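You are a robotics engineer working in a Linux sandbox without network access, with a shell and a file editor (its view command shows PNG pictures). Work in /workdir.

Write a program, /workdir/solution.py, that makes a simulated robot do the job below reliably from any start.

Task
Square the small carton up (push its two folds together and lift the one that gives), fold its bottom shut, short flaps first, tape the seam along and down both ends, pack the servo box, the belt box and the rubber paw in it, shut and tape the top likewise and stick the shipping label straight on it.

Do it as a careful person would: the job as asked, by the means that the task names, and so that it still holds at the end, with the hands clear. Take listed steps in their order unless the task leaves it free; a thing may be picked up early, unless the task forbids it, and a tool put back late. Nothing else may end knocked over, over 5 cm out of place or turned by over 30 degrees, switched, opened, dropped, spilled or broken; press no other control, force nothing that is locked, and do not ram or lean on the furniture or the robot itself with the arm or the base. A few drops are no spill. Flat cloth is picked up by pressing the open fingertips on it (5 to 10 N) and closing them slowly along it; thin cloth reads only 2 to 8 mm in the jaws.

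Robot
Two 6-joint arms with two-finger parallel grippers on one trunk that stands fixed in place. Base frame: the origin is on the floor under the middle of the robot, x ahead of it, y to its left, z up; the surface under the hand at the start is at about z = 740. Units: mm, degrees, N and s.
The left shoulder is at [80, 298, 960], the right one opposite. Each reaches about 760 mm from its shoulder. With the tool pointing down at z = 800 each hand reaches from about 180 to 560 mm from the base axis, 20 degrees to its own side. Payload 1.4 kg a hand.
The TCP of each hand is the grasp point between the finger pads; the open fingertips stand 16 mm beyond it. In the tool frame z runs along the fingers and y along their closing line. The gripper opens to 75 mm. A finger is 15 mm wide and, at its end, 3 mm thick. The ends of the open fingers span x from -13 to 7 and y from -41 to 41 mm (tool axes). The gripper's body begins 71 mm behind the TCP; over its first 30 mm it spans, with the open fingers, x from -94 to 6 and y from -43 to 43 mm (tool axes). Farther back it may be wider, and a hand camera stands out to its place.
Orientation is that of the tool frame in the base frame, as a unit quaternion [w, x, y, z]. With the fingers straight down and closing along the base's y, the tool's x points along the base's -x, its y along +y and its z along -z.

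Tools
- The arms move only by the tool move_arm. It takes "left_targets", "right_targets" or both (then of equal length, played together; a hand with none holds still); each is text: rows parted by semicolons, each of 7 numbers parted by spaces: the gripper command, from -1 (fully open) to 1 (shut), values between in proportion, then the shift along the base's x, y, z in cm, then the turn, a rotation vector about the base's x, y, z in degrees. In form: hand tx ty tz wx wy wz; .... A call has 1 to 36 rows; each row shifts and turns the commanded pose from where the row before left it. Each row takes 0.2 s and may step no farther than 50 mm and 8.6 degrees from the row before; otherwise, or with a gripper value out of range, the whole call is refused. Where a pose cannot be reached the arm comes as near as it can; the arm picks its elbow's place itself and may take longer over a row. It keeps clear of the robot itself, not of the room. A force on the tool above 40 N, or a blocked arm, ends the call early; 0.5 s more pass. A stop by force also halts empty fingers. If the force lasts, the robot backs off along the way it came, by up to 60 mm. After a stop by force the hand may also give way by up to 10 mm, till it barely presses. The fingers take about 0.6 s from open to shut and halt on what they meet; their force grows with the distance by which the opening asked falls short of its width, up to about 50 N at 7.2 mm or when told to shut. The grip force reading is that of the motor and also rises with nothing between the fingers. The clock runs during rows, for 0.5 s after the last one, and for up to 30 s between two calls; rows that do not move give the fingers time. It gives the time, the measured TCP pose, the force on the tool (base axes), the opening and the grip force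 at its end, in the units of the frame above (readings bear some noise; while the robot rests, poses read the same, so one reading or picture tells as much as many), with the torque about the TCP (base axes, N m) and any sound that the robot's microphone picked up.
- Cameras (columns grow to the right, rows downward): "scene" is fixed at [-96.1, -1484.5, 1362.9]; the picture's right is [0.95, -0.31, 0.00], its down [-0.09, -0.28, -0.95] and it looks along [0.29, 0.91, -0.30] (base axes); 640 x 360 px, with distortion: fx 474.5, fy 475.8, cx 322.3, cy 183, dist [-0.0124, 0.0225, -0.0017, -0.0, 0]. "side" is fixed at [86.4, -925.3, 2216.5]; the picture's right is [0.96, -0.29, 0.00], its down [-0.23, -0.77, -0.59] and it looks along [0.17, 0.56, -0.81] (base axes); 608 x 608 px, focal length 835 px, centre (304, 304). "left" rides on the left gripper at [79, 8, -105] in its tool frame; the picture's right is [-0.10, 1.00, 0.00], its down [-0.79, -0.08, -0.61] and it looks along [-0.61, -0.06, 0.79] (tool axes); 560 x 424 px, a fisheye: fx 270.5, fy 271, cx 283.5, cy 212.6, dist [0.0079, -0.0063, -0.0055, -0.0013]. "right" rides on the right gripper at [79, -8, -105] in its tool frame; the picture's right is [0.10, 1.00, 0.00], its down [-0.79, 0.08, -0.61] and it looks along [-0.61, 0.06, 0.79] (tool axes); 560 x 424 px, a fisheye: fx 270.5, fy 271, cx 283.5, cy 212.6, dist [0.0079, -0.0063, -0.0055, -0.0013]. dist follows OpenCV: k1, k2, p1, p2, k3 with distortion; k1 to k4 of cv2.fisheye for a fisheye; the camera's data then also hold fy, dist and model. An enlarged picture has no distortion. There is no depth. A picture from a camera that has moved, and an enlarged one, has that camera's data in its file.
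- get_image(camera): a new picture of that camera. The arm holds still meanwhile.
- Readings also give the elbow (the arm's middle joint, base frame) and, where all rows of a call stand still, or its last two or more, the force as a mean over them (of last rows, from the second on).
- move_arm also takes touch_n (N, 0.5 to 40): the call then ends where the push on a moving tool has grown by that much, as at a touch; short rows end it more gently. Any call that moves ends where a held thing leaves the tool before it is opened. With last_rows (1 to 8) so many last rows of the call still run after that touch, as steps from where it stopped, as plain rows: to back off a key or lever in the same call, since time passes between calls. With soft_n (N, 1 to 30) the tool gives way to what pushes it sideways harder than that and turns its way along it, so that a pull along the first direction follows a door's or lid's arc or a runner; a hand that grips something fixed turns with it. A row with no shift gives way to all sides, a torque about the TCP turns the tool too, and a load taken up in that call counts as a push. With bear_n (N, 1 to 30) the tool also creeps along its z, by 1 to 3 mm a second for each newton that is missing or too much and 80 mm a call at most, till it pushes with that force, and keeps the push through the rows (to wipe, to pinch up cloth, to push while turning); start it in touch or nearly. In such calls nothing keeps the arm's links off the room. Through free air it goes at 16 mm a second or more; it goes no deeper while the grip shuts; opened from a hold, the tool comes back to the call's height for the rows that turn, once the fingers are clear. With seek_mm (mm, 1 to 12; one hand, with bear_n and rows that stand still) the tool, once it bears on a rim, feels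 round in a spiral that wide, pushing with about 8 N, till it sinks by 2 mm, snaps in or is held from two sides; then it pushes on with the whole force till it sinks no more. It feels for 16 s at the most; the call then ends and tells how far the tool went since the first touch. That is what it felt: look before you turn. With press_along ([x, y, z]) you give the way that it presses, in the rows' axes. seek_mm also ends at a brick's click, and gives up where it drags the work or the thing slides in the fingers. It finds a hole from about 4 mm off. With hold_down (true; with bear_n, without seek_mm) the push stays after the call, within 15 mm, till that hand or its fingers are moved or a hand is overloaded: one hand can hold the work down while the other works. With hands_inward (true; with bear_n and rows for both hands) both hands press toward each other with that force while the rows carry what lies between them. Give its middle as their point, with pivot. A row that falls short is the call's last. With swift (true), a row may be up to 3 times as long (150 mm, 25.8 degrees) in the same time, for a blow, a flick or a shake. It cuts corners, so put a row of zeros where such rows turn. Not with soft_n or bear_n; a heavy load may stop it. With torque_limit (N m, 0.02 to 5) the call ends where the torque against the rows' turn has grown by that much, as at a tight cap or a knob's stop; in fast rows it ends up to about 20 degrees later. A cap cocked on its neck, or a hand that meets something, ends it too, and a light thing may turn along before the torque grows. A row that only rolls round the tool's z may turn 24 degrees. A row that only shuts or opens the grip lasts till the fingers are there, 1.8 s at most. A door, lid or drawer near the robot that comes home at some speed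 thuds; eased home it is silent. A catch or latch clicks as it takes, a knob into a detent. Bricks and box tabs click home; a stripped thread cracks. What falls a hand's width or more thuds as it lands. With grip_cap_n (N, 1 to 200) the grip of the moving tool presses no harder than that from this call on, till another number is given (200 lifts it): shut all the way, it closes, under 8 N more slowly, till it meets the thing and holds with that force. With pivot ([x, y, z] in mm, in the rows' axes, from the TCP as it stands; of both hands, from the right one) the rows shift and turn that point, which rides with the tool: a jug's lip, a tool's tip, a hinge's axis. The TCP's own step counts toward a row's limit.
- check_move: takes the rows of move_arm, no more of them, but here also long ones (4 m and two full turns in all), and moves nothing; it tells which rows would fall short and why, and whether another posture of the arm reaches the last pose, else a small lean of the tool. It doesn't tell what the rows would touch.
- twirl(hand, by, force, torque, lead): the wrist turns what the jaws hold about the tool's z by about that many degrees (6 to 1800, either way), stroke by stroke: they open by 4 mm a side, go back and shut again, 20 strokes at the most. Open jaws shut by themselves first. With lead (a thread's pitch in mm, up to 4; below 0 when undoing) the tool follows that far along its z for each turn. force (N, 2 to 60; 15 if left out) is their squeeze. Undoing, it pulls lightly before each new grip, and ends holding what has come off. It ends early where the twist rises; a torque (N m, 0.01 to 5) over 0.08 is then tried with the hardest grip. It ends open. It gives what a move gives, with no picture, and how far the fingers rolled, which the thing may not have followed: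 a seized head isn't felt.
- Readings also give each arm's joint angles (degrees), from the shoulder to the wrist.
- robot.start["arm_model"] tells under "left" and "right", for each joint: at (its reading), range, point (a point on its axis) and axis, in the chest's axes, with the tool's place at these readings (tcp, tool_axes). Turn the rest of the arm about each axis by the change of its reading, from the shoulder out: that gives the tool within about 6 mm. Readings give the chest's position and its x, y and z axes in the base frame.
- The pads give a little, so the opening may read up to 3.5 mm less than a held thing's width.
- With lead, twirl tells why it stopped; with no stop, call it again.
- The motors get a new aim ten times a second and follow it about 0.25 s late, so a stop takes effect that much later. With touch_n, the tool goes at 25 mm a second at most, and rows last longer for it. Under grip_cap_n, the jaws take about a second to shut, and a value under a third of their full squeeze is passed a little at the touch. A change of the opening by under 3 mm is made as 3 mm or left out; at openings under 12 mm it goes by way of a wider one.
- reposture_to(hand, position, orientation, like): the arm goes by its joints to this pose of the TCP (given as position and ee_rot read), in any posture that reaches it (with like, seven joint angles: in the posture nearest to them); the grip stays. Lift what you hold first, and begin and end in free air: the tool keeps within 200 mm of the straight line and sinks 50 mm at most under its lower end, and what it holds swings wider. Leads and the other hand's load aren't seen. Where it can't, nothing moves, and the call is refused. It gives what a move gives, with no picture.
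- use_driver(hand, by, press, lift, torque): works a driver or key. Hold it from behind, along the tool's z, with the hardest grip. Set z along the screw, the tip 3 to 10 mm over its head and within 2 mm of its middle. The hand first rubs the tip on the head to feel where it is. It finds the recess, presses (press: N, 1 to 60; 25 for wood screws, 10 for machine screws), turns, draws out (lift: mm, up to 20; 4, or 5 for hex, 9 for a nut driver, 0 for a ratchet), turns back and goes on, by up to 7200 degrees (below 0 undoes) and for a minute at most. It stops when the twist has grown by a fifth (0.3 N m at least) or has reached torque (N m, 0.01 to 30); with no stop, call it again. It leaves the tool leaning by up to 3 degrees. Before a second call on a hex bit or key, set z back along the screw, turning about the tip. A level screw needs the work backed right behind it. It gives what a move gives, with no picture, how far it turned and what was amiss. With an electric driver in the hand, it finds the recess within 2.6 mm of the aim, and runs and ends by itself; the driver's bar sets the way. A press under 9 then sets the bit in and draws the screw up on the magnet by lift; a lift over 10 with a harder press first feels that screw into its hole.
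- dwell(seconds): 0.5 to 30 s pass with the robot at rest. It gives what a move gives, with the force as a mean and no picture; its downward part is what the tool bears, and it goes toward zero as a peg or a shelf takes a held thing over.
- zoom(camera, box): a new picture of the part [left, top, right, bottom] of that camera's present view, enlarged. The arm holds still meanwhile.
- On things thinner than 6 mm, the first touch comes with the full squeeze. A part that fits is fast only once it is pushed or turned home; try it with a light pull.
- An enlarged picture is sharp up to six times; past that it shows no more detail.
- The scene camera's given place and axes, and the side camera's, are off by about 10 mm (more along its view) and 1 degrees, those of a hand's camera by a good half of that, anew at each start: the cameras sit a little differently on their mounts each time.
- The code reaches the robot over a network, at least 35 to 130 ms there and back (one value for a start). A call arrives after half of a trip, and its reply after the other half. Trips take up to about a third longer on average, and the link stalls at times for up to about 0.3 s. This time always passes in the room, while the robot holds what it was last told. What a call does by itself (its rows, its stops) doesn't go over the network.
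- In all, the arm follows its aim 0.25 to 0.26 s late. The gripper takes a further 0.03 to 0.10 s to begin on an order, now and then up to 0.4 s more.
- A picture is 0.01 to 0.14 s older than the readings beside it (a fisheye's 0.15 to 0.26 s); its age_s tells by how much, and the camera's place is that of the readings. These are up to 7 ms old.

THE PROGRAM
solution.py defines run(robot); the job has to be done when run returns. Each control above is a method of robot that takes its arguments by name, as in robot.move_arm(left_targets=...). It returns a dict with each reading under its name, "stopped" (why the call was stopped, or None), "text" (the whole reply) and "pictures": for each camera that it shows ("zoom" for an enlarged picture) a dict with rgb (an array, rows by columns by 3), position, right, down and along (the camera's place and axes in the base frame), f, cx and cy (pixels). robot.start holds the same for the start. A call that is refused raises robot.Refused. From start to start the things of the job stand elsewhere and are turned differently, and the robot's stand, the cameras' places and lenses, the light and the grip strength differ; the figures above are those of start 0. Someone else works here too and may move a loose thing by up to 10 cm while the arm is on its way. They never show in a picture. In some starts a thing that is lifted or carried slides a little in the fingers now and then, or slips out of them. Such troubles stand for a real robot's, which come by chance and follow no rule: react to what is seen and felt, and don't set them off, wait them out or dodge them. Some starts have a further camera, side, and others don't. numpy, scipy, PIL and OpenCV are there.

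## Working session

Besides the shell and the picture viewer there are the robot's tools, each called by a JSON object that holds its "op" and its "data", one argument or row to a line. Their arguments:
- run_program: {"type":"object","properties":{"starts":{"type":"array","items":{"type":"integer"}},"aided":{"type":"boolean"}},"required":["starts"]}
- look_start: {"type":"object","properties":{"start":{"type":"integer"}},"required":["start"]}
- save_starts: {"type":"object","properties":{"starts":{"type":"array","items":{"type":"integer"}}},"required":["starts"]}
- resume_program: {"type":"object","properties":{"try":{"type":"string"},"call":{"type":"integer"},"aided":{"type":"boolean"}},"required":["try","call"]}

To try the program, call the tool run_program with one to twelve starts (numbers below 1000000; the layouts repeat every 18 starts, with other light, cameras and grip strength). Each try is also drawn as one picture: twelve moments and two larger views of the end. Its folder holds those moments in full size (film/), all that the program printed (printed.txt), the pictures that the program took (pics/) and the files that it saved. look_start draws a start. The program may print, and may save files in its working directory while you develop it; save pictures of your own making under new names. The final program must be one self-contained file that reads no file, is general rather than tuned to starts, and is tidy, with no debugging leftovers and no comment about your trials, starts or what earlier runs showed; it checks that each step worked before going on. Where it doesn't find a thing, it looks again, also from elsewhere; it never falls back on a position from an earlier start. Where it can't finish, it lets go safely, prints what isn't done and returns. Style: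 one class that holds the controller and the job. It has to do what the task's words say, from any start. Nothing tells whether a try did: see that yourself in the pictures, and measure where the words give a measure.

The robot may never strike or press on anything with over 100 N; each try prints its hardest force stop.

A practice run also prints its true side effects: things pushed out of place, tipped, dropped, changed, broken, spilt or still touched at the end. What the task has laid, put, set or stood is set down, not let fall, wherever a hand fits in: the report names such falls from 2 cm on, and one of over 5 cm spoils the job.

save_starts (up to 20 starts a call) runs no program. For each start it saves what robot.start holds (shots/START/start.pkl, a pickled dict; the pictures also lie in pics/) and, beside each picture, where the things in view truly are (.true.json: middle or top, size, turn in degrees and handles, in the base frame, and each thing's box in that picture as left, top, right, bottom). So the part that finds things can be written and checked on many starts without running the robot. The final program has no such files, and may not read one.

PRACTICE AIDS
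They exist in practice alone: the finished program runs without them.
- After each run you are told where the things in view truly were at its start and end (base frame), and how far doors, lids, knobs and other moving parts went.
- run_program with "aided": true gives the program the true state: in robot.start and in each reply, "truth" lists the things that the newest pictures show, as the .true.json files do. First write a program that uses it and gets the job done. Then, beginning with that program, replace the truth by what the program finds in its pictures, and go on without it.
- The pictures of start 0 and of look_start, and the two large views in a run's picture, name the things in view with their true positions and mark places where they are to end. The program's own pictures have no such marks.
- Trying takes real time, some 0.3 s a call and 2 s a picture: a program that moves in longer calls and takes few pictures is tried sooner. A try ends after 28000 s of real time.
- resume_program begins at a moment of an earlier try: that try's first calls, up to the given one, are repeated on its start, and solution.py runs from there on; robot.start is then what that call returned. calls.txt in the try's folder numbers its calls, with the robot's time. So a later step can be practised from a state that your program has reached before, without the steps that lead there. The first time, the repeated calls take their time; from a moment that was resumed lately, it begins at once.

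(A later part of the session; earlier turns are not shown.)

```bash
cd /workdir; ls; wc -l lib.py e_square.py e_gun.py
```

```text
cal.py
cal0.pk
dry.py
e.py
e_gun.py
e_square.py
fitk.py
fr.py
kp.py
lib.py
m.sh
mk.py
mont.py
pics
runs
sfm.py
shots
solution.py
start0
t.py
v
  314 lib.py
   25 e_square.py
   27 e_gun.py
  366 total
```

```bash
cd /workdir; cat lib.py
```

```text
import numpy as np, json, time, pickle, cv2
from scipy.spatial.transform import Rotation as Rot
np.set_printoptions(precision=1, suppress=True, linewidth=200)
def V(*a): return np.array(a, float)
def unit(v): v=np.asarray(v,float); return v/np.linalg.norm(v)
def rot(axis, deg): return Rot.from_rotvec(unit(axis)*np.radians(deg)).as_matrix()
def Rz(d): return rot((0,0,1),d)
def Ry(d): return rot((0,1,0),d)
def Rx(d): return rot((1,0,0),d)
def q2R(q): return Rot.from_quat([q[1],q[2],q[3],q[0]]).as_matrix()
def rv(R): return np.degrees(Rot.from_matrix(R).as_rotvec())
def fromrv(v): return Rot.from_rotvec(np.radians(v)).as_matrix()
DOWN=np.diag([-1.,1,-1])
def frame(z,x):
    z=unit(z); x=unit(np.asarray(x,float)-z*np.dot(x,z)); return np.column_stack([x,np.cross(z,x),z])
class Kin:
    def __init__(s,model,chest=(0,0,960)):
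        idx=[0,1,3,4,5,6]
        s.at=np.array(model['at'])[idx]; s.rng=np.array(model['range'])[idx]
        s.pt=np.array(model['point'])[idx]+chest; s.ax=np.array([unit(model['axis'][i]) for i in idx])
        s.tcp=np.array(model['tcp'])+chest; u,_,v=np.linalg.svd(np.array(model['tool_axes']).T); s.R=u@v
    def fk(s,q,full=False):
        R=np.eye(3); t=np.zeros(3); P=[];A=[]
        for i in range(6):
            p=R@s.pt[i]+t; a=R@s.ax[i]; P.append(p);A.append(a)
            M=Rot.from_rotvec(a*np.radians(q[i]-s.at[i])).as_matrix()
            R=M@R; t=M@(t-p)+p
        if full: return R@s.tcp+t, R@s.R, np.array(P), np.array(A)
        return R@s.tcp+t, R@s.R
    def ik(s,p,R,q0=None):
        q=np.array(s.at if q0 is None else q0,float)
        for it in range(60):
            pc,Rc,P,A=s.fk(q,True)
            e=np.r_[p-pc,Rot.from_matrix(R@Rc.T).as_rotvec()*200]
            if np.abs(e).max()<0.05: break
            J=np.vstack([np.cross(A,pc-P).T,A.T*200])
            d=np.degrees(np.linalg.solve(J.T@J+25*np.eye(6),J.T@e)); d*=min(1,20/np.abs(d).max())
            q=q+d
        return q,np.abs(e).max(),np.minimum(q-s.rng[:,0],s.rng[:,1]-q).min()
class Dev:
    def __init__(s,robot,cal=0):
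        s.K=Calib()
        if cal in CAL: s.K.x={h:np.array(x) for h,x in CAL[cal].items()}
        s.r=robot; s.last=robot.start; s.log=[]; s.truth={}
        if 'right_position' not in s.last: s.last=robot.dwell(seconds=0.5)
        s.cmd={h:s.pose(h) for h in ('left','right')}
        s.g={h:float(np.clip(1-2*s.last[h+'_width']/75,-1,1)) for h in ('left','right')}
        for h in s.g:
            if s.last[h+'_finger_force']>8: s.g[h]=1.0
        s.n=0
        s.upd(robot.start)
    def upd(s,r):
        for t in r.get('truth') or []: s.truth[t['name'].replace('small carton ','')]=t
    def pose(s,h): return s.K.true(h,np.array(s.last[h+'_position'],float), q2R(s.last[h+'_ee_rot']))
    def tip(s,h): p,R=s.pose(h); return p+16*R[:,2]
    def settle(s,h,p,R,n=2,tag=''):
        for _ in range(n):
            a,B=s.pose(h); c,D=s.cmd[h]; s.go(h,c+(p-a),R@B.T@D,tag=tag)
    def q(s,h): return np.array(s.last[h+'_joint angles'])[[0,1,3,4,5,6]]
    def show(s,tag='',hs=('left','right')):
        r=s.last; o=f"{tag} t={r['time']}"
        for h in hs:
            p,R=s.pose(h); c=s.cmd[h]
            o+=f" | {h[0]} p{p} e{p-c[0]} er{rv(R@c[1].T)} F{np.array(r[h+'_wrist_force'])} w{r[h+'_width']}"
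        if r['stopped']: o+=' STOP '+str(r['stopped'])
        for k in r:
            if 'sound' in k or 'hear' in k or 'micro' in k: o+=f' {k}:{r[k]}'
        print(o)
    def sync(s,h): s.cmd[h]=s.pose(h)
    def path(s,L=None,R=None,v=40,w=8,tag='',**kw):
        """waypoints (p,R,g) per hand, same count; None entries keep."""
        hs={h:x for h,x in (('left',L),('right',R)) if x is not None}
        n=len(next(iter(hs.values()))); rows={h:[] for h in hs}
        cur={h:(s.cmd[h][0],s.cmd[h][1],s.g[h]) for h in hs}
        for i in range(n):
            tg={}
            for h in hs:
                wp=list(hs[h][i])+[None]*2
                tg[h]=tuple(cur[h][k] if wp[k] is None else wp[k] for k in range(3))
            m=max(1,*[int(np.ceil(max(np.linalg.norm(tg[h][0]-cur[h][0])/v,np.linalg.norm(rv(tg[h][1]@cur[h][1].T))/w)-1e-6)) for h in hs])
            for h in hs:
                d=(tg[h][0]-cur[h][0])/m; a=rv(tg[h][1]@cur[h][1].T)/m
                rows[h]+=[(tg[h][2],d,a)]*m
                cur[h]=tg[h]
        N=len(next(iter(rows.values())))
        for h in hs:
            p,Rm=s.cmd[h]
            for j,(g,d,a) in enumerate(rows[h]):
                p=p+d; Rm=fromrv(a)@Rm; q,m=ik(h,p,Rm)
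                if m<-0.5: raise RuntimeError(f'unreachable {tag} {h} row {j}/{N} p={p} q={q} m={m:.1f}')
        for k in range(0,N,36):
            args={}
            for h in hs:
                p,Rm=s.cmd[h]; a0,B0=s.K.read(h,p,Rm); txt=[]
                for g,d,a in rows[h][k:k+36]:
                    p=p+d; Rm=fromrv(a)@Rm; a1,B1=s.K.read(h,p,Rm)
                    txt.append('%.3f %.4f %.4f %.4f %.4f %.4f %.4f'%(g,*((a1-a0)/10),*rv(B1@B0.T))); a0,B0=a1,B1
                args[h+'_targets']=';'.join(txt)
            s.last=s.r.move_arm(**args,**kw); s.n+=1
            for h in hs:
                p,Rm=s.cmd[h]
                for g,d,a in rows[h][k:k+36]: p=p+d; Rm=fromrv(a)@Rm; s.g[h]=g
                s.cmd[h]=(p,Rm)
            with open('log.pkl','ab') as f: pickle.dump((tag,{h:s.K.read(h,*s.cmd[h]) for h in s.cmd},{k:v for k,v in s.last.items() if k not in ('pictures','truth')}),f)
            if 'out of reach' in s.last['text']:
                s.last['stopped']=s.last['stopped'] or [l for l in s.last['text'].split('\n') if 'out of reach' in l][0]
            if s.last['stopped']:
                s.show(tag,hs)
                for h in hs: s.sync(h)
                return s.last
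        if tag: s.show(tag,hs)
        return s.last
    def go(s,h,p=None,R=None,g=None,**kw):
        p=None if p is None else np.array(p,float)
        return s.path(**{h[0].upper():[(p,R,g)]},**kw)
    def by(s,h,d,**kw): return s.go(h,s.cmd[h][0]+d,**kw)
    def grip(s,h,g,**kw): return s.path(**{h[0].upper():[(None,None,g)]},**kw)
    def wait(s,t=0.5,tag=''):
        s.last=s.r.dwell(seconds=t); s.n+=1
        if tag: s.show(tag)
    def pic(s,cam,name=None):
        r=s.r.get_image(camera=cam); s.upd(r); s.n+=1; p=r['pictures'][cam]; s.save(p,name,r); return p
    def save(s,p,name,r):
        if name:
            cv2.imwrite(name+'.png',p['rgb'][:,:,::-1])
            pickle.dump(dict(pic=p,read={k:v for k,v in s.last.items() if k not in('pictures','truth')},truth=r.get('truth')),open(name+'.pkl','wb'))
    def zoom(s,cam,box,name=None):
        W,H={'scene':(640,360),'side':(608,608)}.get(cam,(560,424)); b=np.array(box,float)
        b[[0,2]]+=max(0,-b[0])-max(0,b[2]-W); b[[1,3]]+=max(0,-b[1])-max(0,b[3]-H); box=np.clip(b,0,[W,H,W,H])
        r=s.r.zoom(camera=cam,box=[int(b) for b in box]); s.upd(r); s.n+=1; p=r['pictures']['zoom']; s.save(p,name,r); return p
    def angles(s,tag=''):
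        T=s.truth; g=lambda k: T[k]['now'] if k in T else '?'; c=T.get('small carton',{})
        print(tag,'walls L/R/B',g('left wall'),g('right wall'),g('back wall'),*[f"| {e[0]} LRFB "+' '.join(str(g(f'{w} {e} flap')) for w in ('left','right','front','back')) for e in ('bottom','top')],'|',c.get('centre'),c.get('yaw'),c.get('tilt'),'call',s.n)

TIP=16
def tipto(p,R): return np.asarray(p,float)-TIP*R[:,2]
class Frame:
    def __init__(s,o,yaw): s.o=np.array(o,float); s.R=Rz(yaw)
    def p(s,*a): return s.o+s.R@np.array(a,float)
    def d(s,*a): return s.R@np.array(a,float)
    def inv(s,p): return s.R.T@(np.asarray(p)-s.o)
def sind(a): return np.sin(np.radians(a))
def cosd(a): return np.cos(np.radians(a))
L1,L2,OFF,D4,D6,DX=264.0,252.25,13.76,74.0,166.3,44.0
QR=np.array([[-148,173],[-88,118],[2,175],[-88,88],[2,178],[-118,118.]])
def ik(h,p,R):
    """analytic IK -> (q, margin deg)"""
    sg=1 if h=='right' else -1
    w=np.asarray(p,float)-D6*R[:,2]-DX*R[:,0]-V(60,-300*sg,960)
    yaw=np.arctan2(w[1],w[0]); er=V(np.cos(yaw),np.sin(yaw),0); et=V(-er[1],er[0],0); z=R[:,2]
    pitch=np.degrees(np.arctan2(z@er,z[2]))%360
    u=sind(pitch)*er+cosd(pitch)*V(0,0,1)
    w1=w-D4*u; r=w1@er-20; hh=w1[2]; dd=np.hypot(r,hh)
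    c=(dd*dd-L1*L1-L2*L2)/(2*L1*L2); over=max(0,abs(c)-1); e=np.degrees(np.arccos(np.clip(c,-1,1)))
    q2=np.degrees(np.arctan2(r,hh)-np.arctan2(L2*sind(e),L1+L2*cosd(e))); q3=e+OFF
    q4=pitch-q2-q3; s5=np.degrees(np.arcsin(np.clip(z@et,-1,1)))
    a5=np.cross(u,et)
    q6=np.degrees(np.arctan2(np.cross(-a5,R[:,0])@z,-a5@R[:,0]))
    q=V(sg*np.degrees(yaw),q2,q3,q4,90-sg*s5,sg*q6)
    m=np.minimum(q-QR[:,0],QR[:,1]-q); m[2]=min(m[2],e-8)
    return q,m.min()-over*500

def lean(R,h,p,deg):
    """tilt the tool so that it points further away from its arm's base"""
    e=unit(V(p[0]-60,p[1]-(300 if h=='left' else -300),0))
    return rot(np.cross(e,V(0,0,1)),deg)@R
class Cam:
    def __init__(s,pic):
        s.p=np.array(pic['position'],float); u,_,v=np.linalg.svd(np.column_stack([pic['right'],pic['down'],pic['along']])); s.R=u@v
        s.f=np.array([pic['f'],pic.get('fy',pic['f'])],float); s.c=np.array([pic['cx'],pic['cy']],float)
        s.model=pic.get('model'); s.k=np.array(pic.get('dist',[0]*5),float); s.rgb=pic.get('rgb')
    def pix(s,X):
        X=np.atleast_2d(X)
        if s.model=='fisheye':
            r=np.hypot(X[:,0],X[:,1])+1e-9; t=np.arctan2(r,X[:,2]); t2=t*t; k=s.k
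            u=X[:,:2]*(t*(1+t2*(k[0]+t2*(k[1]+t2*(k[2]+t2*k[3]))))/r)[:,None]
        else:
            u=X[:,:2]/X[:,2:]
            if s.model=='radial':
                x,y=u.T; r2=x*x+y*y; k=s.k; g=1+r2*(k[0]+r2*(k[1]+r2*k[4]))
                u=np.column_stack([x*g+2*k[2]*x*y+k[3]*(r2+2*x*x),y*g+k[2]*(r2+2*y*y)+2*k[3]*x*y])
        return u*s.f+s.c
    def proj(s,P): return s.pix((np.atleast_2d(P)-s.p)@s.R)
    def bearing(s,uv):
        u=(np.atleast_2d(uv)-s.c)/s.f
        if s.model=='fisheye':
            rd=np.hypot(*u.T)+1e-9; t=rd.copy(); k=s.k
            for _ in range(8): t2=t*t; t=rd/(1+t2*(k[0]+t2*(k[1]+t2*(k[2]+t2*k[3]))))
            return np.column_stack([u*(np.sin(t)/rd)[:,None],np.cos(t)])
        if s.model=='radial': u=cv2.undistortPoints(u.reshape(-1,1,2),np.eye(3),s.k).reshape(-1,2)
        X=np.column_stack([u,np.ones(len(u))]); return X/np.linalg.norm(X,axis=1)[:,None]
    def ray(s,uv): return s.bearing(uv)@s.R.T
    def onz(s,uv,z):
        d=s.ray(uv); return s.p+d*((z-s.p[2])/d[:,2])[:,None]
    def ortho(s,o,ex,ey,nx,ny):
        i,j=np.meshgrid(np.arange(nx),np.arange(ny)); P=np.asarray(o)+i.reshape(-1,1)*np.asarray(ex)+j.reshape(-1,1)*np.asarray(ey)
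        uv=s.proj(P).astype(np.float32).reshape(ny,nx,2); return cv2.remap(s.rgb,uv[...,0],uv[...,1],cv2.INTER_CUBIC)
def fk(h,q):
    sg=1 if h=='right' else -1; Z=V(0,0,1)
    er=V(cosd(sg*q[0]),sind(sg*q[0]),0); et=V(-er[1],er[0],0); arm=lambda a: sind(a)*er+cosd(a)*Z
    P0=V(60,-300*sg,960); P1=P0+20*er; P2=P1+L1*arm(q[1]); P3=P2+L2*arm(q[1]+q[2]-OFF); u=arm(q[1]+q[2]+q[3]); P4=P3+D4*u
    a5=np.cross(u,et); s5=sg*(90-q[4]); z=cosd(s5)*u+sind(s5)*et; x=-a5*cosd(sg*q[5])-np.cross(z,a5)*sind(sg*q[5])
    return P4+D6*z+DX*x,np.column_stack([x,np.cross(z,x),z]),np.array([P0,P1,P2,P3,P4,P4]),np.array([sg*Z,et,et,et,-sg*a5,sg*z])
SAG=np.array([0,0.04,0.12,0.35,1.0,0])
def sag(h,q):
    p,R,P,A=fk(h,q)
    ms=[(1.0,(P[1]+P[2])/2,1),(1.0,(P[2]+P[3])/2,2),(0.4,P[3],3),(0.35,P[4],4),(0.8,p+R@V(-44,0,-100),5)]
    return SAG*np.array([sum(m*9.81e-3*np.cross(x-P[j],V(0,0,-1))@A[j] for m,x,k in ms if k>=j) for j in range(6)])
class Calib:
    def __init__(s): s.x={h:np.zeros(12) for h in ('left','right')}
    def true(s,h,p,R):
        q=ik(h,p,R)[0]; a,B=fk(h,q)[:2]; c,D=fk(h,q+s.x[h][:6]+sag(h,q))[:2]
        return c+(p-a),D@B.T@R
    def read(s,h,p,R):
        a,B=p,R
        for _ in range(2):
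            c,D=s.true(h,a,B); a=a+(p-c); B=R@D.T@B
        return a,B
    def campose(s,h,p,R,cp,cR):
        P,Q=s.true(h,p,R); x=s.x[h]
        return P+Q@(R.T@(cp-p)+x[6:9]),Q@fromrv(x[9:])@R.T@cR
    def cam(s,h,pic,read):
        c=Cam(pic); c.h=h; c.raw=(np.array(read[h+'_position'],float),q2R(read[h+'_ee_rot']),c.p,c.R); c.p,c.R=s.campose(h,*c.raw); return c
    def tracks(s,cams):
        sift=cv2.SIFT_create(2000,contrastThreshold=0.012); F=[]
        for c in cams:
            k,de=sift.detectAndCompute(cv2.cvtColor(c.rgb,cv2.COLOR_RGB2GRAY),None); uv=np.array([p.pt for p in k])-0.25
            b=c.bearing(uv); ok=b[:,2]>0.45
            F.append((uv[ok],np.sqrt(de/de.sum(1,keepdims=True))[ok],b[ok]))
        par={}
        def find(a):
            while par.setdefault(a,a)!=a: a=par[a]
            return a
        for i in range(len(cams)):
            for j in range(i):
                U,W=F[i][2]@cams[i].R.T,F[j][2]@cams[j].R.T; t=unit(cams[i].p-cams[j].p)
                S=F[i][1]@F[j][1].T; S[np.abs(np.cross(t,U)@W.T)>0.15]=0
                b=S.argmax(1); a=np.arange(len(b)); best=S[a,b]; mutual=S.argmax(0)[b]==a; S[a,b]=0
                ok=mutual&(1-best<0.6*(1-S.max(1)))&(np.linalg.norm(F[i][0]-F[j][0][b],axis=1)>3)
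                a,b=a[ok],b[ok]
                if len(a)<12: continue
                u,v=F[i][2][a],F[j][2][b]
                E,inl=cv2.findEssentialMat(u[:,:2]/u[:,2:],v[:,:2]/v[:,2:],np.eye(3),cv2.RANSAC,0.999,1.0/270)
                if E is None or inl.sum()<12: continue
                for x,y in zip(a[inl.ravel()>0],b[inl.ravel()>0]): par[find((i,x))]=find((j,y))
        T={}
        for a in list(par): T.setdefault(find(a),[]).append(a)
        return [[(i,F[i][0][k]) for i,k in t] for t in T.values() if len({i for i,k in t})==len(t)]
    def solve(s,cams,T=None,table=True):
        T=T or s.tracks(cams); n=len(cams); hs=('left','right')
        ci=np.array([i for t in T for i,_ in t]); pi=np.array([k for k,t in enumerate(T) for _ in t]); UV=np.array([uv for t in T for _,uv in t])
        B=np.zeros((len(UV),3))
        for i,c in enumerate(cams): B[ci==i]=c.bearing(UV[ci==i])
        prior=1/np.r_[[1.5]*6,[4,4,6],[0.35]*3]**2; slack=1/np.r_[[0.6]*3,[np.radians(0.09)]*3]**2; m=len(T); noise=0.4
        for it,scale in enumerate([15]*3+[6]*3+[2.5]*3+[1.0]*9):
            R=np.array([c.R for c in cams]); p=np.array([c.p for c in cams])
            if it%3==0 and it<12:
                d=np.einsum('nij,nj->ni',R[ci],B); Q=np.eye(3)-d[:,:,None]*d[:,None,:]
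                A=np.zeros((m,3,3)); b=np.zeros((m,3)); np.add.at(A,pi,Q); np.add.at(b,pi,np.einsum('nij,nj->ni',Q,p[ci]))
                X=np.linalg.solve(A+1e-9*np.eye(3),b[...,None])[...,0]
                dist=np.linalg.norm(X[pi]-p[ci],axis=1); good=np.ones(m,bool)
                good[pi[(((X[pi]-p[ci])*d).sum(1)<0.95*dist)|(dist<120)|(dist>4000)]]=False
            dv=X[pi]-p[ci]; Y=np.einsum('ni,nij->nj',dv,R[ci]); r=cams[0].pix(Y)-cams[0].pix(B)
            Jy=np.stack([(cams[0].pix(Y+e*1e-3)-cams[0].pix(Y))/1e-3 for e in np.eye(3)],2)
            JX=np.einsum('nak,njk->naj',Jy,R[ci]); Jc=np.concatenate([-JX,np.cross(JX,dv[:,None,:])],2)
            w=good[pi]/(1+(r**2).sum(1)/scale**2)/max(noise,scale/3)**2
            U=np.zeros((n,6,6)); gc=np.zeros((n,6)); H=np.zeros((m,3,3)); gx=np.zeros((m,3))
            np.add.at(U,ci,np.einsum('n,nai,naj->nij',w,Jc,Jc)); np.add.at(gc,ci,np.einsum('n,nai,na->ni',w,Jc,r))
            np.add.at(H,pi,np.einsum('n,nai,naj->nij',w,JX,JX)); np.add.at(gx,pi,np.einsum('n,nai,na->ni',w,JX,r))
            H=H*(1+1e-4*np.eye(3))+1e-7*np.eye(3)
            if table and it>=12:
                if it==12:
                    sure=good&(np.linalg.inv(H)[:,2,2]<1.5**2); lv=np.arange(728,752,0.25)
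                    near=np.exp(-0.5*((X[sure,2][:,None]-lv)/1.5)**2).sum(0); level=lv[near.argmax()]; flat=sure&(np.abs(X[:,2]-level)<3); s.level=level,flat.sum()
                H[flat,2,2]+=0.25; gx[flat,2]+=0.25*(X[flat,2]-740)
            Hi=np.linalg.inv(H); W=np.zeros((n,6,m,3)); W[ci,:,pi,:]=np.einsum('n,nai,naj->nij',w,Jc,JX)
            WH=np.einsum('aikj,kjl->aikl',W,Hi).reshape(6*n,-1); W=W.reshape(6*n,-1)
            S=np.zeros((6*n+24,6*n+24)); g=np.zeros(6*n+24); S[:6*n,:6*n]=-WH@W.T; g[:6*n]=gc.ravel()-WH@gx.ravel()
            for i,c in enumerate(cams):
                S[6*i:6*i+6,6*i:6*i+6]+=U[i]; mp,mR=s.campose(c.h,*c.raw); _,Rt,P,A=fk(c.h,ik(c.h,*c.raw[:2])[0]); k=6*n+12*hs.index(c.h)
                J=np.zeros((6,6*n+24)); J[:,6*i:6*i+6]=np.eye(6)
                J[:,k:k+6]=-np.radians(np.vstack([np.cross(A,mp-P).T,A.T])); J[:3,k+6:k+9]=-Rt; J[3:,k+9:k+12]=-np.radians(Rt)
                S+=J.T@(slack[:,None]*J); g+=J.T@(slack*np.r_[c.p-mp,np.radians(rv(c.R@mR.T))])
            S[6*n:,6*n:]+=np.diag(np.tile(prior,2)); g[6*n:]+=np.tile(prior,2)*np.r_[s.x['left'],s.x['right']]
            dc=-np.linalg.solve(S,g); X=X-np.einsum('kij,kj->ki',Hi,gx+(W.T@dc[:6*n]).reshape(-1,3))
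            for i,c in enumerate(cams): c.p=c.p+dc[6*i:6*i+3]; c.R=Rot.from_rotvec(dc[6*i+3:6*i+6]).as_matrix()@c.R
            for k,h in enumerate(hs): s.x[h]=s.x[h]+dc[6*n+12*k:6*n+12*k+12]
        e=np.hypot(*r.T); s.X=X; s.sure=good&(Hi[:,2,2]<2); s.cov=np.linalg.inv(S)[6*n:,6*n:]
        s.count=np.bincount(ci[(e<1)&good[pi]],minlength=n)
        return T

CAL={0:{'left': [0.6,0.4,-0.9,1.2,2.55,-0.78,5.71,-0.04,-11.0,-0.31,0.05,0.11], 'right': [0.36,0.1,-0.7,0.45,0.27,1.67,0.71,4.0,-4.0,-0.41,-0.24,0.0]}}

KP=np.array([80,80,80,11.5,11.5,11.5])
def loaded(h,p,R,F,at=None,M=(0,0,0)):
    """command pose that makes the tool at (p,R) exert force F (N) at point `at`"""
    q=ik(h,p,R)[0]; a,B,P,A=fk(h,q); at=p if at is None else at
    tau=np.cross(A,at-P)@np.asarray(F,float)/1000+A@np.asarray(M,float)
    c,D=fk(h,q+np.degrees(tau/KP))[:2]
    return c+(p-a),D@B.T@R
class Tool:
    """a point of a hand, driven in a local frame with a force feed-forward"""
    def __init__(s,d,h,C,R,off,g): s.d=d; s.h=h; s.C=C; s.R=R; s.off=np.array(off,float); s.g=g; s.bias=np.zeros(3)
    def wp(s,x,y,z,F=(0,0,0),R=None,g=None):
        R=s.R if R is None else R; P=s.C.p(x,y,z); s.aim=V(x,y,z)
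        return (*loaded(s.h,P+s.C.d(*s.bias)-R@s.off,R,s.C.d(*F),P),s.g if g is None else g)
    def go(s,*a,F=(0,0,0),R=None,g=None,**kw): return s.d.path(**{s.h[0].upper():[s.wp(*a,F,R,g)]},**kw)
    def at(s): p,R=s.d.pose(s.h); return s.C.inv(p+R@s.off)
    def F(s): return s.C.R.T@np.array(s.d.last[s.h+'_wrist_force'])
    def servo(s,a,b,n,axes=(0,0,1),gain=0.8,say=False):
        for k in range(n):
            s.go(*(np.array(a,float)+(np.array(b,float)-a)*(k+1)/n),v=10); e=s.aim-s.at(); s.bias+=gain*e*np.array(axes)
            if say: print('     ',s.at(),s.bias)
def lowfinger(R): return V(0,-np.sign(R[2,1])*39,16)
```

```bash
cd /workdir; cat e_square.py; cat e_gun.py; cat dry.py; cat t.py; cat m.sh
```

```text
def run(robot):
    d=Dev(robot)
    t=d.truth['small carton']; C=Frame((t['centre'][0]-2,t['centre'][1],740),t['yaw'])
    S=Cam(robot.start['pictures']['scene'])
    def look(n,at,w=80):
        u=S.proj(at)[0]; d.zoom('scene',[u[0]-w,u[1]-w*0.56,u[0]+w,u[1]+w*0.56],n); d.angles(n); tips()
    def tips(): print('   tips',L.at(),R.at(),'F',L.F(),R.F())
    l=frame(C.d(0,sind(28),-cosd(28)),C.d(-1,0,0)); r=frame(C.d(-sind(30),0,-cosd(30)),C.d(0,-1,0))
    L=Tool(d,'left',C,l,(0,0,16),1); R=Tool(d,'right',C,r,lowfinger(r),-1)
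    R.go(275,-100,150)
    d.path(L=[L.wp(10,-145,100),L.wp(10,-145,20)],R=[R.wp(275,-100,100),R.wp(275,-100,20)])
    d.path(L=[L.wp(10,-145,0,(0,0,-4))],R=[R.wp(275,-100,0,(0,0,-4))],v=10); at=C.p(70,-50,80); z=L.at()[2]
    L.go(10,-145,z+8); R.go(275,-100,0)
    L.servo((10,-145,z+6),(10,-112,z+5),7)
    L.go(10,-112,z+3,F=(0,1,-8),v=4)
    def arc(a,b,f=4):
        W=[]
        for th in np.linspace(a,b,int(abs(b-a)/4)+2):
            W.append(R.wp(108+150*cosd(th),-95,150*sind(th)-3,(-f*max(0,1-th/60)-0.5*sind(th),0,cosd(th))))
        d.path(R=W,v=12)
    d.path(R=[R.wp(258,-100,2,(-4,0,0))],v=4); arc(2,11); look('a0',at)
    if d.truth['left wall']['now']<5: return
    arc(11,40); look('a2',at); arc(40,10,2); look('a3',at)
    arc(10,90); look('a4',at); arc(90,40,0); look('a5',at)
    arc(40,115,2); look('a6',at); arc(115,70,0); look('a7',at); d.wait(10); look('a8',at)
def run(robot):
    d=Dev(robot); S=Cam(robot.start['pictures']['scene']); T=Cam(robot.start['pictures']['side'])
    G=Frame((400,-502,740),8); seen=set(d.truth)
    def look(n,at,w=60,cam='scene'):
        u=(S if cam=='scene' else T).proj(at)[0]; k=0.56 if cam=='scene' else 1; d.zoom(cam,[u[0]-w,u[1]-w*k,u[0]+w,u[1]+w*k],n)
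        g=d.truth.get('red tape gun',{}); print(n,g.get('centre'),g.get('yaw'),g.get('tilt'),g.get('handles'),'roller',roller(),'F',np.array(d.last['right_wrist_force']),'M',d.last['right_moment'],d.last['right_width'],'call',d.n)
        for k,t in d.truth.items():
            if k not in seen and 'flap' not in k and 'wall' not in k: seen.add(k); print('   new',t)
    RO=V(142,-50,29); GP=V(-70,-15,20); Rg=frame(V(sind(30),0,-cosd(30)),V(-1,0,0))
    def roller(): p,R=d.pose('right'); return p+R@Rg.T@(RO-GP)
    d.go('right',G.p(-20,0,170),G.R@frame(V(0.3,0,-1),V(-1,0,0))); d.pic('right','g0')
    d.go('right',G.p(185,-20,120),G.R@frame(V(0.75,-0.2,-1),V(-1,0,0))); d.pic('right','g1'); d.zoom('right',[120,20,400,300],'g2')
    look('g3',G.p(0,0,30),100,'side')
    d.path(R=[(G.p(*GP+V(-20,0,110)),G.R@Rg,-0.6),(G.p(*GP+V(-20,0,45)),None)]); d.go('right',G.p(*GP),v=10); d.settle('right',G.p(*GP),G.R@Rg,1)
    d.grip('right',1,tag='grip'); look('a0',G.p(0,0,50)); d.by('right',V(0,0,110),v=15,tag='lift'); d.wait(1); look('a1',G.p(0,0,130))
    t=V(-1,0,0); up=V(0,0,1)
    def W(P,lean,F=(0,0,0)):
        Q=rot(np.cross(up,t),lean+10)@np.column_stack([-up,-t,np.cross(up,t)]); p=np.array(P)+Q@(GP-RO)
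        return (*loaded('right',p,Q@Rg,F,np.array(P,float)),1)
    A=V(480,-190,764)
    d.path(R=[(V(380,-420,1000),None),W(A+V(0,0,70),10)],tag='up'); look('a2',A+V(0,0,130),110)
    d.path(L=[(V(420,-20,830),DOWN,1),(V(420,-20,760),)]); d.go('left',*loaded('left',V(420,-20,764),DOWN,(0,0,-8)))
    d.path(R=[W(A+V(0,0,20),0)],v=10); look('a3',A+V(0,0,20),40)
    d.path(R=[W(A,0,(0,0,-5))],v=5); look('a4',A+V(0,0,20),40)
    d.path(R=[W(A+t*40,0,(0,0,-5))],v=5); look('a5',A+V(0,0,20),40)
    d.path(R=[W(A+t*110,0,(0,0,-5))],v=5); look('a6',A+t*50+V(0,0,20),40)
    d.path(R=[W(A+t*130+V(0,0,30),0)],v=5); look('a7',A+t*70+V(0,0,20),40)
"""dry run of solution.py on a mock robot (perfect tracking) to catch IK / syntax errors"""
import sys, os, pickle, json, glob, runpy, io, contextlib, numpy as np
from scipy.spatial.transform import Rotation as Rot
S=int(sys.argv[1]) if len(sys.argv)>1 else 0
class Mock:
    class Refused(Exception): pass
    def __init__(s):
        s.start=pickle.load(open(f'/workdir/shots/{S}/start.pkl','rb')); T={}
        for f in glob.glob(f'/workdir/shots/{S}/pics/*.true.json'):
            for t in json.load(open(f))['things']: T[t['name']]=t
        s.start['truth']=list(T.values()); s.r=dict(s.start); s.r['stopped']=None; s.t=0
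    def out(s): s.r['time']=round(s.t,1); s.r['text']=''; return dict(s.r)
    def move_arm(s,**k):
        for h in ('left','right'):
            if h+'_targets' not in k: continue
            rows=np.array([[float(x) for x in r.split()] for r in k[h+'_targets'].split(';')]); assert len(rows)<=36
            p=np.array(s.r[h+'_position'],float); q=s.r[h+'_ee_rot']; R=Rot.from_quat([*q[1:],q[0]]); m=3 if k.get('swift') else 1
            for r in rows:
                assert np.linalg.norm(r[1:4])<=5*m and np.linalg.norm(r[4:])<=8.6*m,r
                p=p+r[1:4]*10; R=Rot.from_rotvec(np.radians(r[4:]))*R
            q=R.as_quat(); s.r[h+'_position']=list(p); s.r[h+'_ee_rot']=[q[3],*q[:3]]; s.r[h+'_width']=(1-r[0])*37.5
        s.t+=0.2*len(rows)+0.5; return s.out()
    def dwell(s,seconds): s.t+=seconds; o=s.out(); o['left_mean force']=o['right_mean force']=[0,0,0]; return o
    def get_image(s,camera): return dict(pictures={camera:s.start['pictures'][camera]},truth=s.start['truth'])
    def zoom(s,camera,box): return dict(pictures={'zoom':s.start['pictures'][camera]},truth=s.start['truth'])
os.makedirs('/tmp/dry',exist_ok=True); os.chdir('/tmp/dry'); m=Mock(); buf=io.StringIO()
try:
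    with contextlib.redirect_stdout(buf): runpy.run_path('/workdir/solution.py')['run'](m)
    print('dry ok, t=%.0f'%m.t)
except Exception as e:
    import traceback; tb=traceback.extract_tb(e.__traceback__)
    print('DRY FAIL',repr(e)); [print('  ',f.lineno,f.line[:150]) for f in tb if f.filename.endswith('solution.py')]
if '-v' in sys.argv: print(buf.getvalue())
exec(open('lib.py').read())
def TF(h,g,psi,s):
    sg=1 if h=='right' else -1
    z=V(0,sg*cosd(g),-sind(g)); x=s*V(0,sg*sind(g),cosd(g)); return Ry(-psi)@frame(z,x)
for X,Y,Z,W in ((400,-50,880,113),(400,-50,880,78),(430,0,900,113)):
  print(X,Y,Z,W, 'psi',list(range(-120,181,30)))
  for g in (10,20,30,45):
    for s in (1,-1):
        o=[]
        for psi in range(-120,181,30):
            m=[]
            for h,sg in(('right',1),('left',-1)):
                R=TF(h,g,psi,s); m.append(ik(h,tipto(V(X,Y-sg*W,Z),R),R)[1])
            o.append(max(-99,round(min(m))))
        print('  ',g,s,o)
#!/bin/bash
# m.sh cols width glob...  : montage from the newest run
cd /workdir/runs/$(ls -t /workdir/runs | head -1); c=$1; w=$2; shift 2; python3 /workdir/mont.py /workdir/v/a.png $c $w $(eval ls $@)
```

View /workdir/start0/pics/000_side.png

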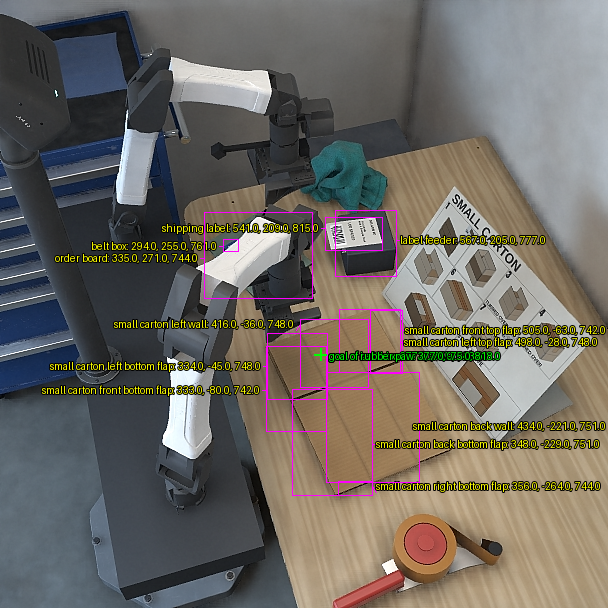

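View /workdir/start0/pics/000_scene.png

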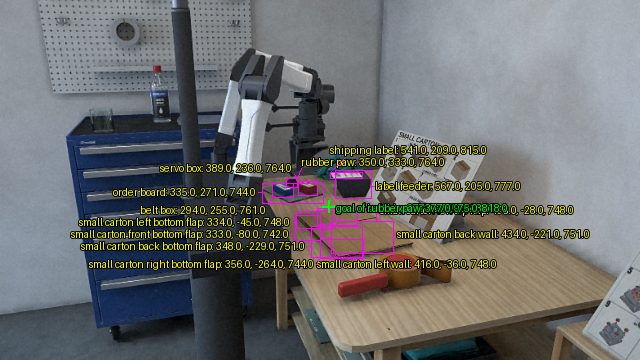

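```bash
cd /workdir; ls runs; ls runs/021_start0; cat runs/021_start0/printed.txt | cut -c1-260; cat runs/021_start0/calls.txt | tail -30 | cut -c1-200; cat runs/020_start0/printed.txt | cut -c1-260
```

```text
002_start0
003_start0
004_start0
005_start0
006_start0
007_start0
008_start0
009_start0
010_start0
011_start0
012_start0
013_start0
014_start0
015_start0
016_start0
017_start0
018_start0
019_start0
020_start0
021_start0
022_start0
023_start0
a0.pkl
a0.png
a1.pkl
a1.png
b125.pkl
b125.png
b140.pkl
b140.png
b155.pkl
b155.png
c125.pkl
c125.png
c140.pkl
c140.png
c155.pkl
c155.png
calls.txt
d.pkl
d.png
film
film.png
log.pkl
pics
printed.txt
solution.py
a0 walls L/R/B 105.2 105.2 74.8 | b LRFB 0.4 1.4 -5.3 -5.2 | t LRFB ? -0.0 0.7 0.0 | [432.0, -69.0, 753.0] -85.0 2 call 2
     [  63.7 -111.5  159.1] [ 0.8  0.7 -4.5]
a1 walls L/R/B 105.2 105.2 74.8 | b LRFB 0.4 1.4 -5.3 -5.2 | t LRFB ? -0.0 0.7 0.0 | [432.0, -69.0, 753.0] -85.0 2 call 4
     [  63.9 -111.1  159.4] [ 1.2 -0.1 -4.2]
b125 walls L/R/B 48.4 48.4 131.6 | b LRFB 0.4 1.4 -0.0 -0.6 | t LRFB 0.0 -0.0 0.6 0.1 | [433.0, -69.0, 742.0] -85.0 0 call 7
     [ 31.3 -39.1 118.3] [0.9 0.1 1.8]
c125 walls L/R/B 47.8 47.8 132.2 | b LRFB 0.4 1.4 -0.0 -0.6 | t LRFB 0.0 -0.0 0.6 0.1 | [433.0, -69.0, 742.0] -85.0 0 call 10
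     [ 91.1 -48.8 161.2] [ 0.5 -0.9 -1.4]
b140 walls L/R/B 135.0 135.0 45.0 | b LRFB 0.4 1.4 -0.0 -0.6 | t LRFB 0.0 -0.0 0.6 0.1 | [433.0, -69.0, 742.0] -85.0 0 call 13
     [ 10.6 -39.7  99.8] [ 4.1 -2.4  5.4]
c140 walls L/R/B 81.5 81.5 98.5 | b LRFB 0.3 1.3 -0.3 -0.6 | t LRFB 0.0 -0.0 0.6 0.1 | [433.0, -69.0, 742.0] -85.0 0 call 16
     [ 58.7 -46.4 160.9] [-1.4  0.7 -1.7]
b155 walls L/R/B 135.1 135.1 45.0 | b LRFB 0.3 1.3 0.1 -0.6 | t LRFB 0.0 -0.0 0.6 0.1 | [434.0, -68.0, 742.0] -85.0 0 call 19
     [  8.2 -40.3  98.1] [11.9 -3.6 20.9]
c155 walls L/R/B 89.9 89.9 90.1 | b LRFB 0.3 1.3 -0.1 -0.6 | t LRFB 0.0 -0.0 0.6 0.1 | [434.0, -68.0, 742.0] -85.0 0 call 22
     [ 23.8 -45.1 162.7] [ 0.5  0.4 -1. ]
d walls L/R/B 88.1 88.1 91.9 | b LRFB 0.3 1.3 -0.1 -0.6 | t LRFB 0.0 -0.0 0.6 0.1 | [434.0, -68.0, 742.0] -85.0 0 call 24
     [ 23.8 -44.2 164.5] [-0.1  0.4 -1.1]
21 31.6 s move_arm
22 31.7 s zoom
23 35.2 s move_arm
24 35.3 s zoom
25 40.0 s move_arm
26 40.1 s zoom
27 41.4 s move_arm
28 41.5 s zoom
29 47.2 s dwell
30 47.3 s zoom
31 48.6 s move_arm
32 50.6 s move_arm
33 50.7 s zoom
34 52.8 s move_arm
35 54.1 s move_arm
36 54.2 s zoom
37 56.3 s move_arm
38 61.4 s move_arm
39 61.5 s zoom
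40 63.6 s move_arm
41 65.1 s move_arm
42 65.2 s zoom
43 66.9 s move_arm
44 71.2 s move_arm
45 71.3 s zoom
46 73.4 s move_arm
47 75.0 s move_arm
48 75.2 s zoom
49 95.8 s dwell
50 95.9 s zoom
a0 walls L/R/B 9.9 9.9 170.1 | b LRFB 0.4 0.8 -0.1 -0.1 | t LRFB 0.0 -0.0 0.0 0.0 | [432.0, -70.0, 742.0] -86.0 0 call 16
   tips [   9.6 -113.2   -0.1] [ 249.  -102.6   23. ] F [ 0.5 -1.4  6.1] [ 3.7  1.1 -2.7]
a2 walls L/R/B 36.0 36.0 144.0 | b LRFB 0.4 3.1 -2.5 -0.9 | t LRFB 0.0 -0.0 0.5 0.0 | [433.0, -69.0, 743.0] -85.0 1 call 18
   tips [   9.3 -112.5   -0.3] [223.  -98.5  89.4] F [-0.3 -1.1  7.6] [ 2.5  0.1 -2.3]
a3 walls L/R/B 12.6 12.6 167.4 | b LRFB 0.4 1.5 -0.5 -1.1 | t LRFB 0.0 -0.0 0.5 0.0 | [433.0, -69.0, 742.0] -85.0 0 call 20
   tips [   9.3 -112.4   -0.3] [250.5 -97.8  30.2] F [ 0.9 -0.3  8. ] [-0.1  0.2  0.2]
a4 walls L/R/B 85.7 85.7 94.3 | b LRFB 0.4 4.7 -0.0 -1.1 | t LRFB 0.0 -0.0 0.7 0.0 | [433.0, -69.0, 742.0] -85.0 0 call 22
   tips [   9.3 -112.3   -0.4] [114.3 -95.  145.2] F [-0.6 -1.2  8.5] [ 0.9 -0.1  0.1]
a5 walls L/R/B 38.3 38.3 141.8 | b LRFB 0.4 1.0 -0.2 -1.1 | t LRFB 0.0 -0.0 0.7 0.0 | [433.0, -69.0, 742.0] -85.0 0 call 24
   tips [   9.3 -112.3   -0.4] [221.7 -94.4  98.1] F [-0.   0.7  7.3] [-0.7 -2.   1.5]
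a6 walls L/R/B 110.7 110.7 69.3 | b LRFB 0.4 1.4 0.7 1.4 | t LRFB 0.0 -0.0 0.7 0.0 | [433.0, -69.0, 742.0] -85.0 1 call 26
   tips [   9.2 -112.3   -0.5] [ 47.3 -93.7 138.8] F [-0.4 -1.6  9.9] [3.4 2.1 4. ]
a7 walls L/R/B 68.6 68.6 111.4 | b LRFB 0.4 -0.1 -0.1 0.0 | t LRFB 0.0 -0.0 0.7 0.0 | [433.0, -69.0, 742.0] -85.0 0 call 28
   tips [   9.2 -112.2   -0.5] [156.7 -96.2 139.2] F [-1.9 -2.3  8.1] [-0.7 -2.2 -1.2]
a8 walls L/R/B 68.4 68.4 111.6 | b LRFB 0.4 -0.1 -0.1 -0.0 | t LRFB 0.0 -0.0 0.7 0.0 | [433.0, -69.0, 742.0] -85.0 0 call 30
   tips [   9.2 -112.1   -0.5] [157.5 -96.2 139.6] F [ 0.2 -1.5  8.6] [ 0.  -2.7 -0.9]
```

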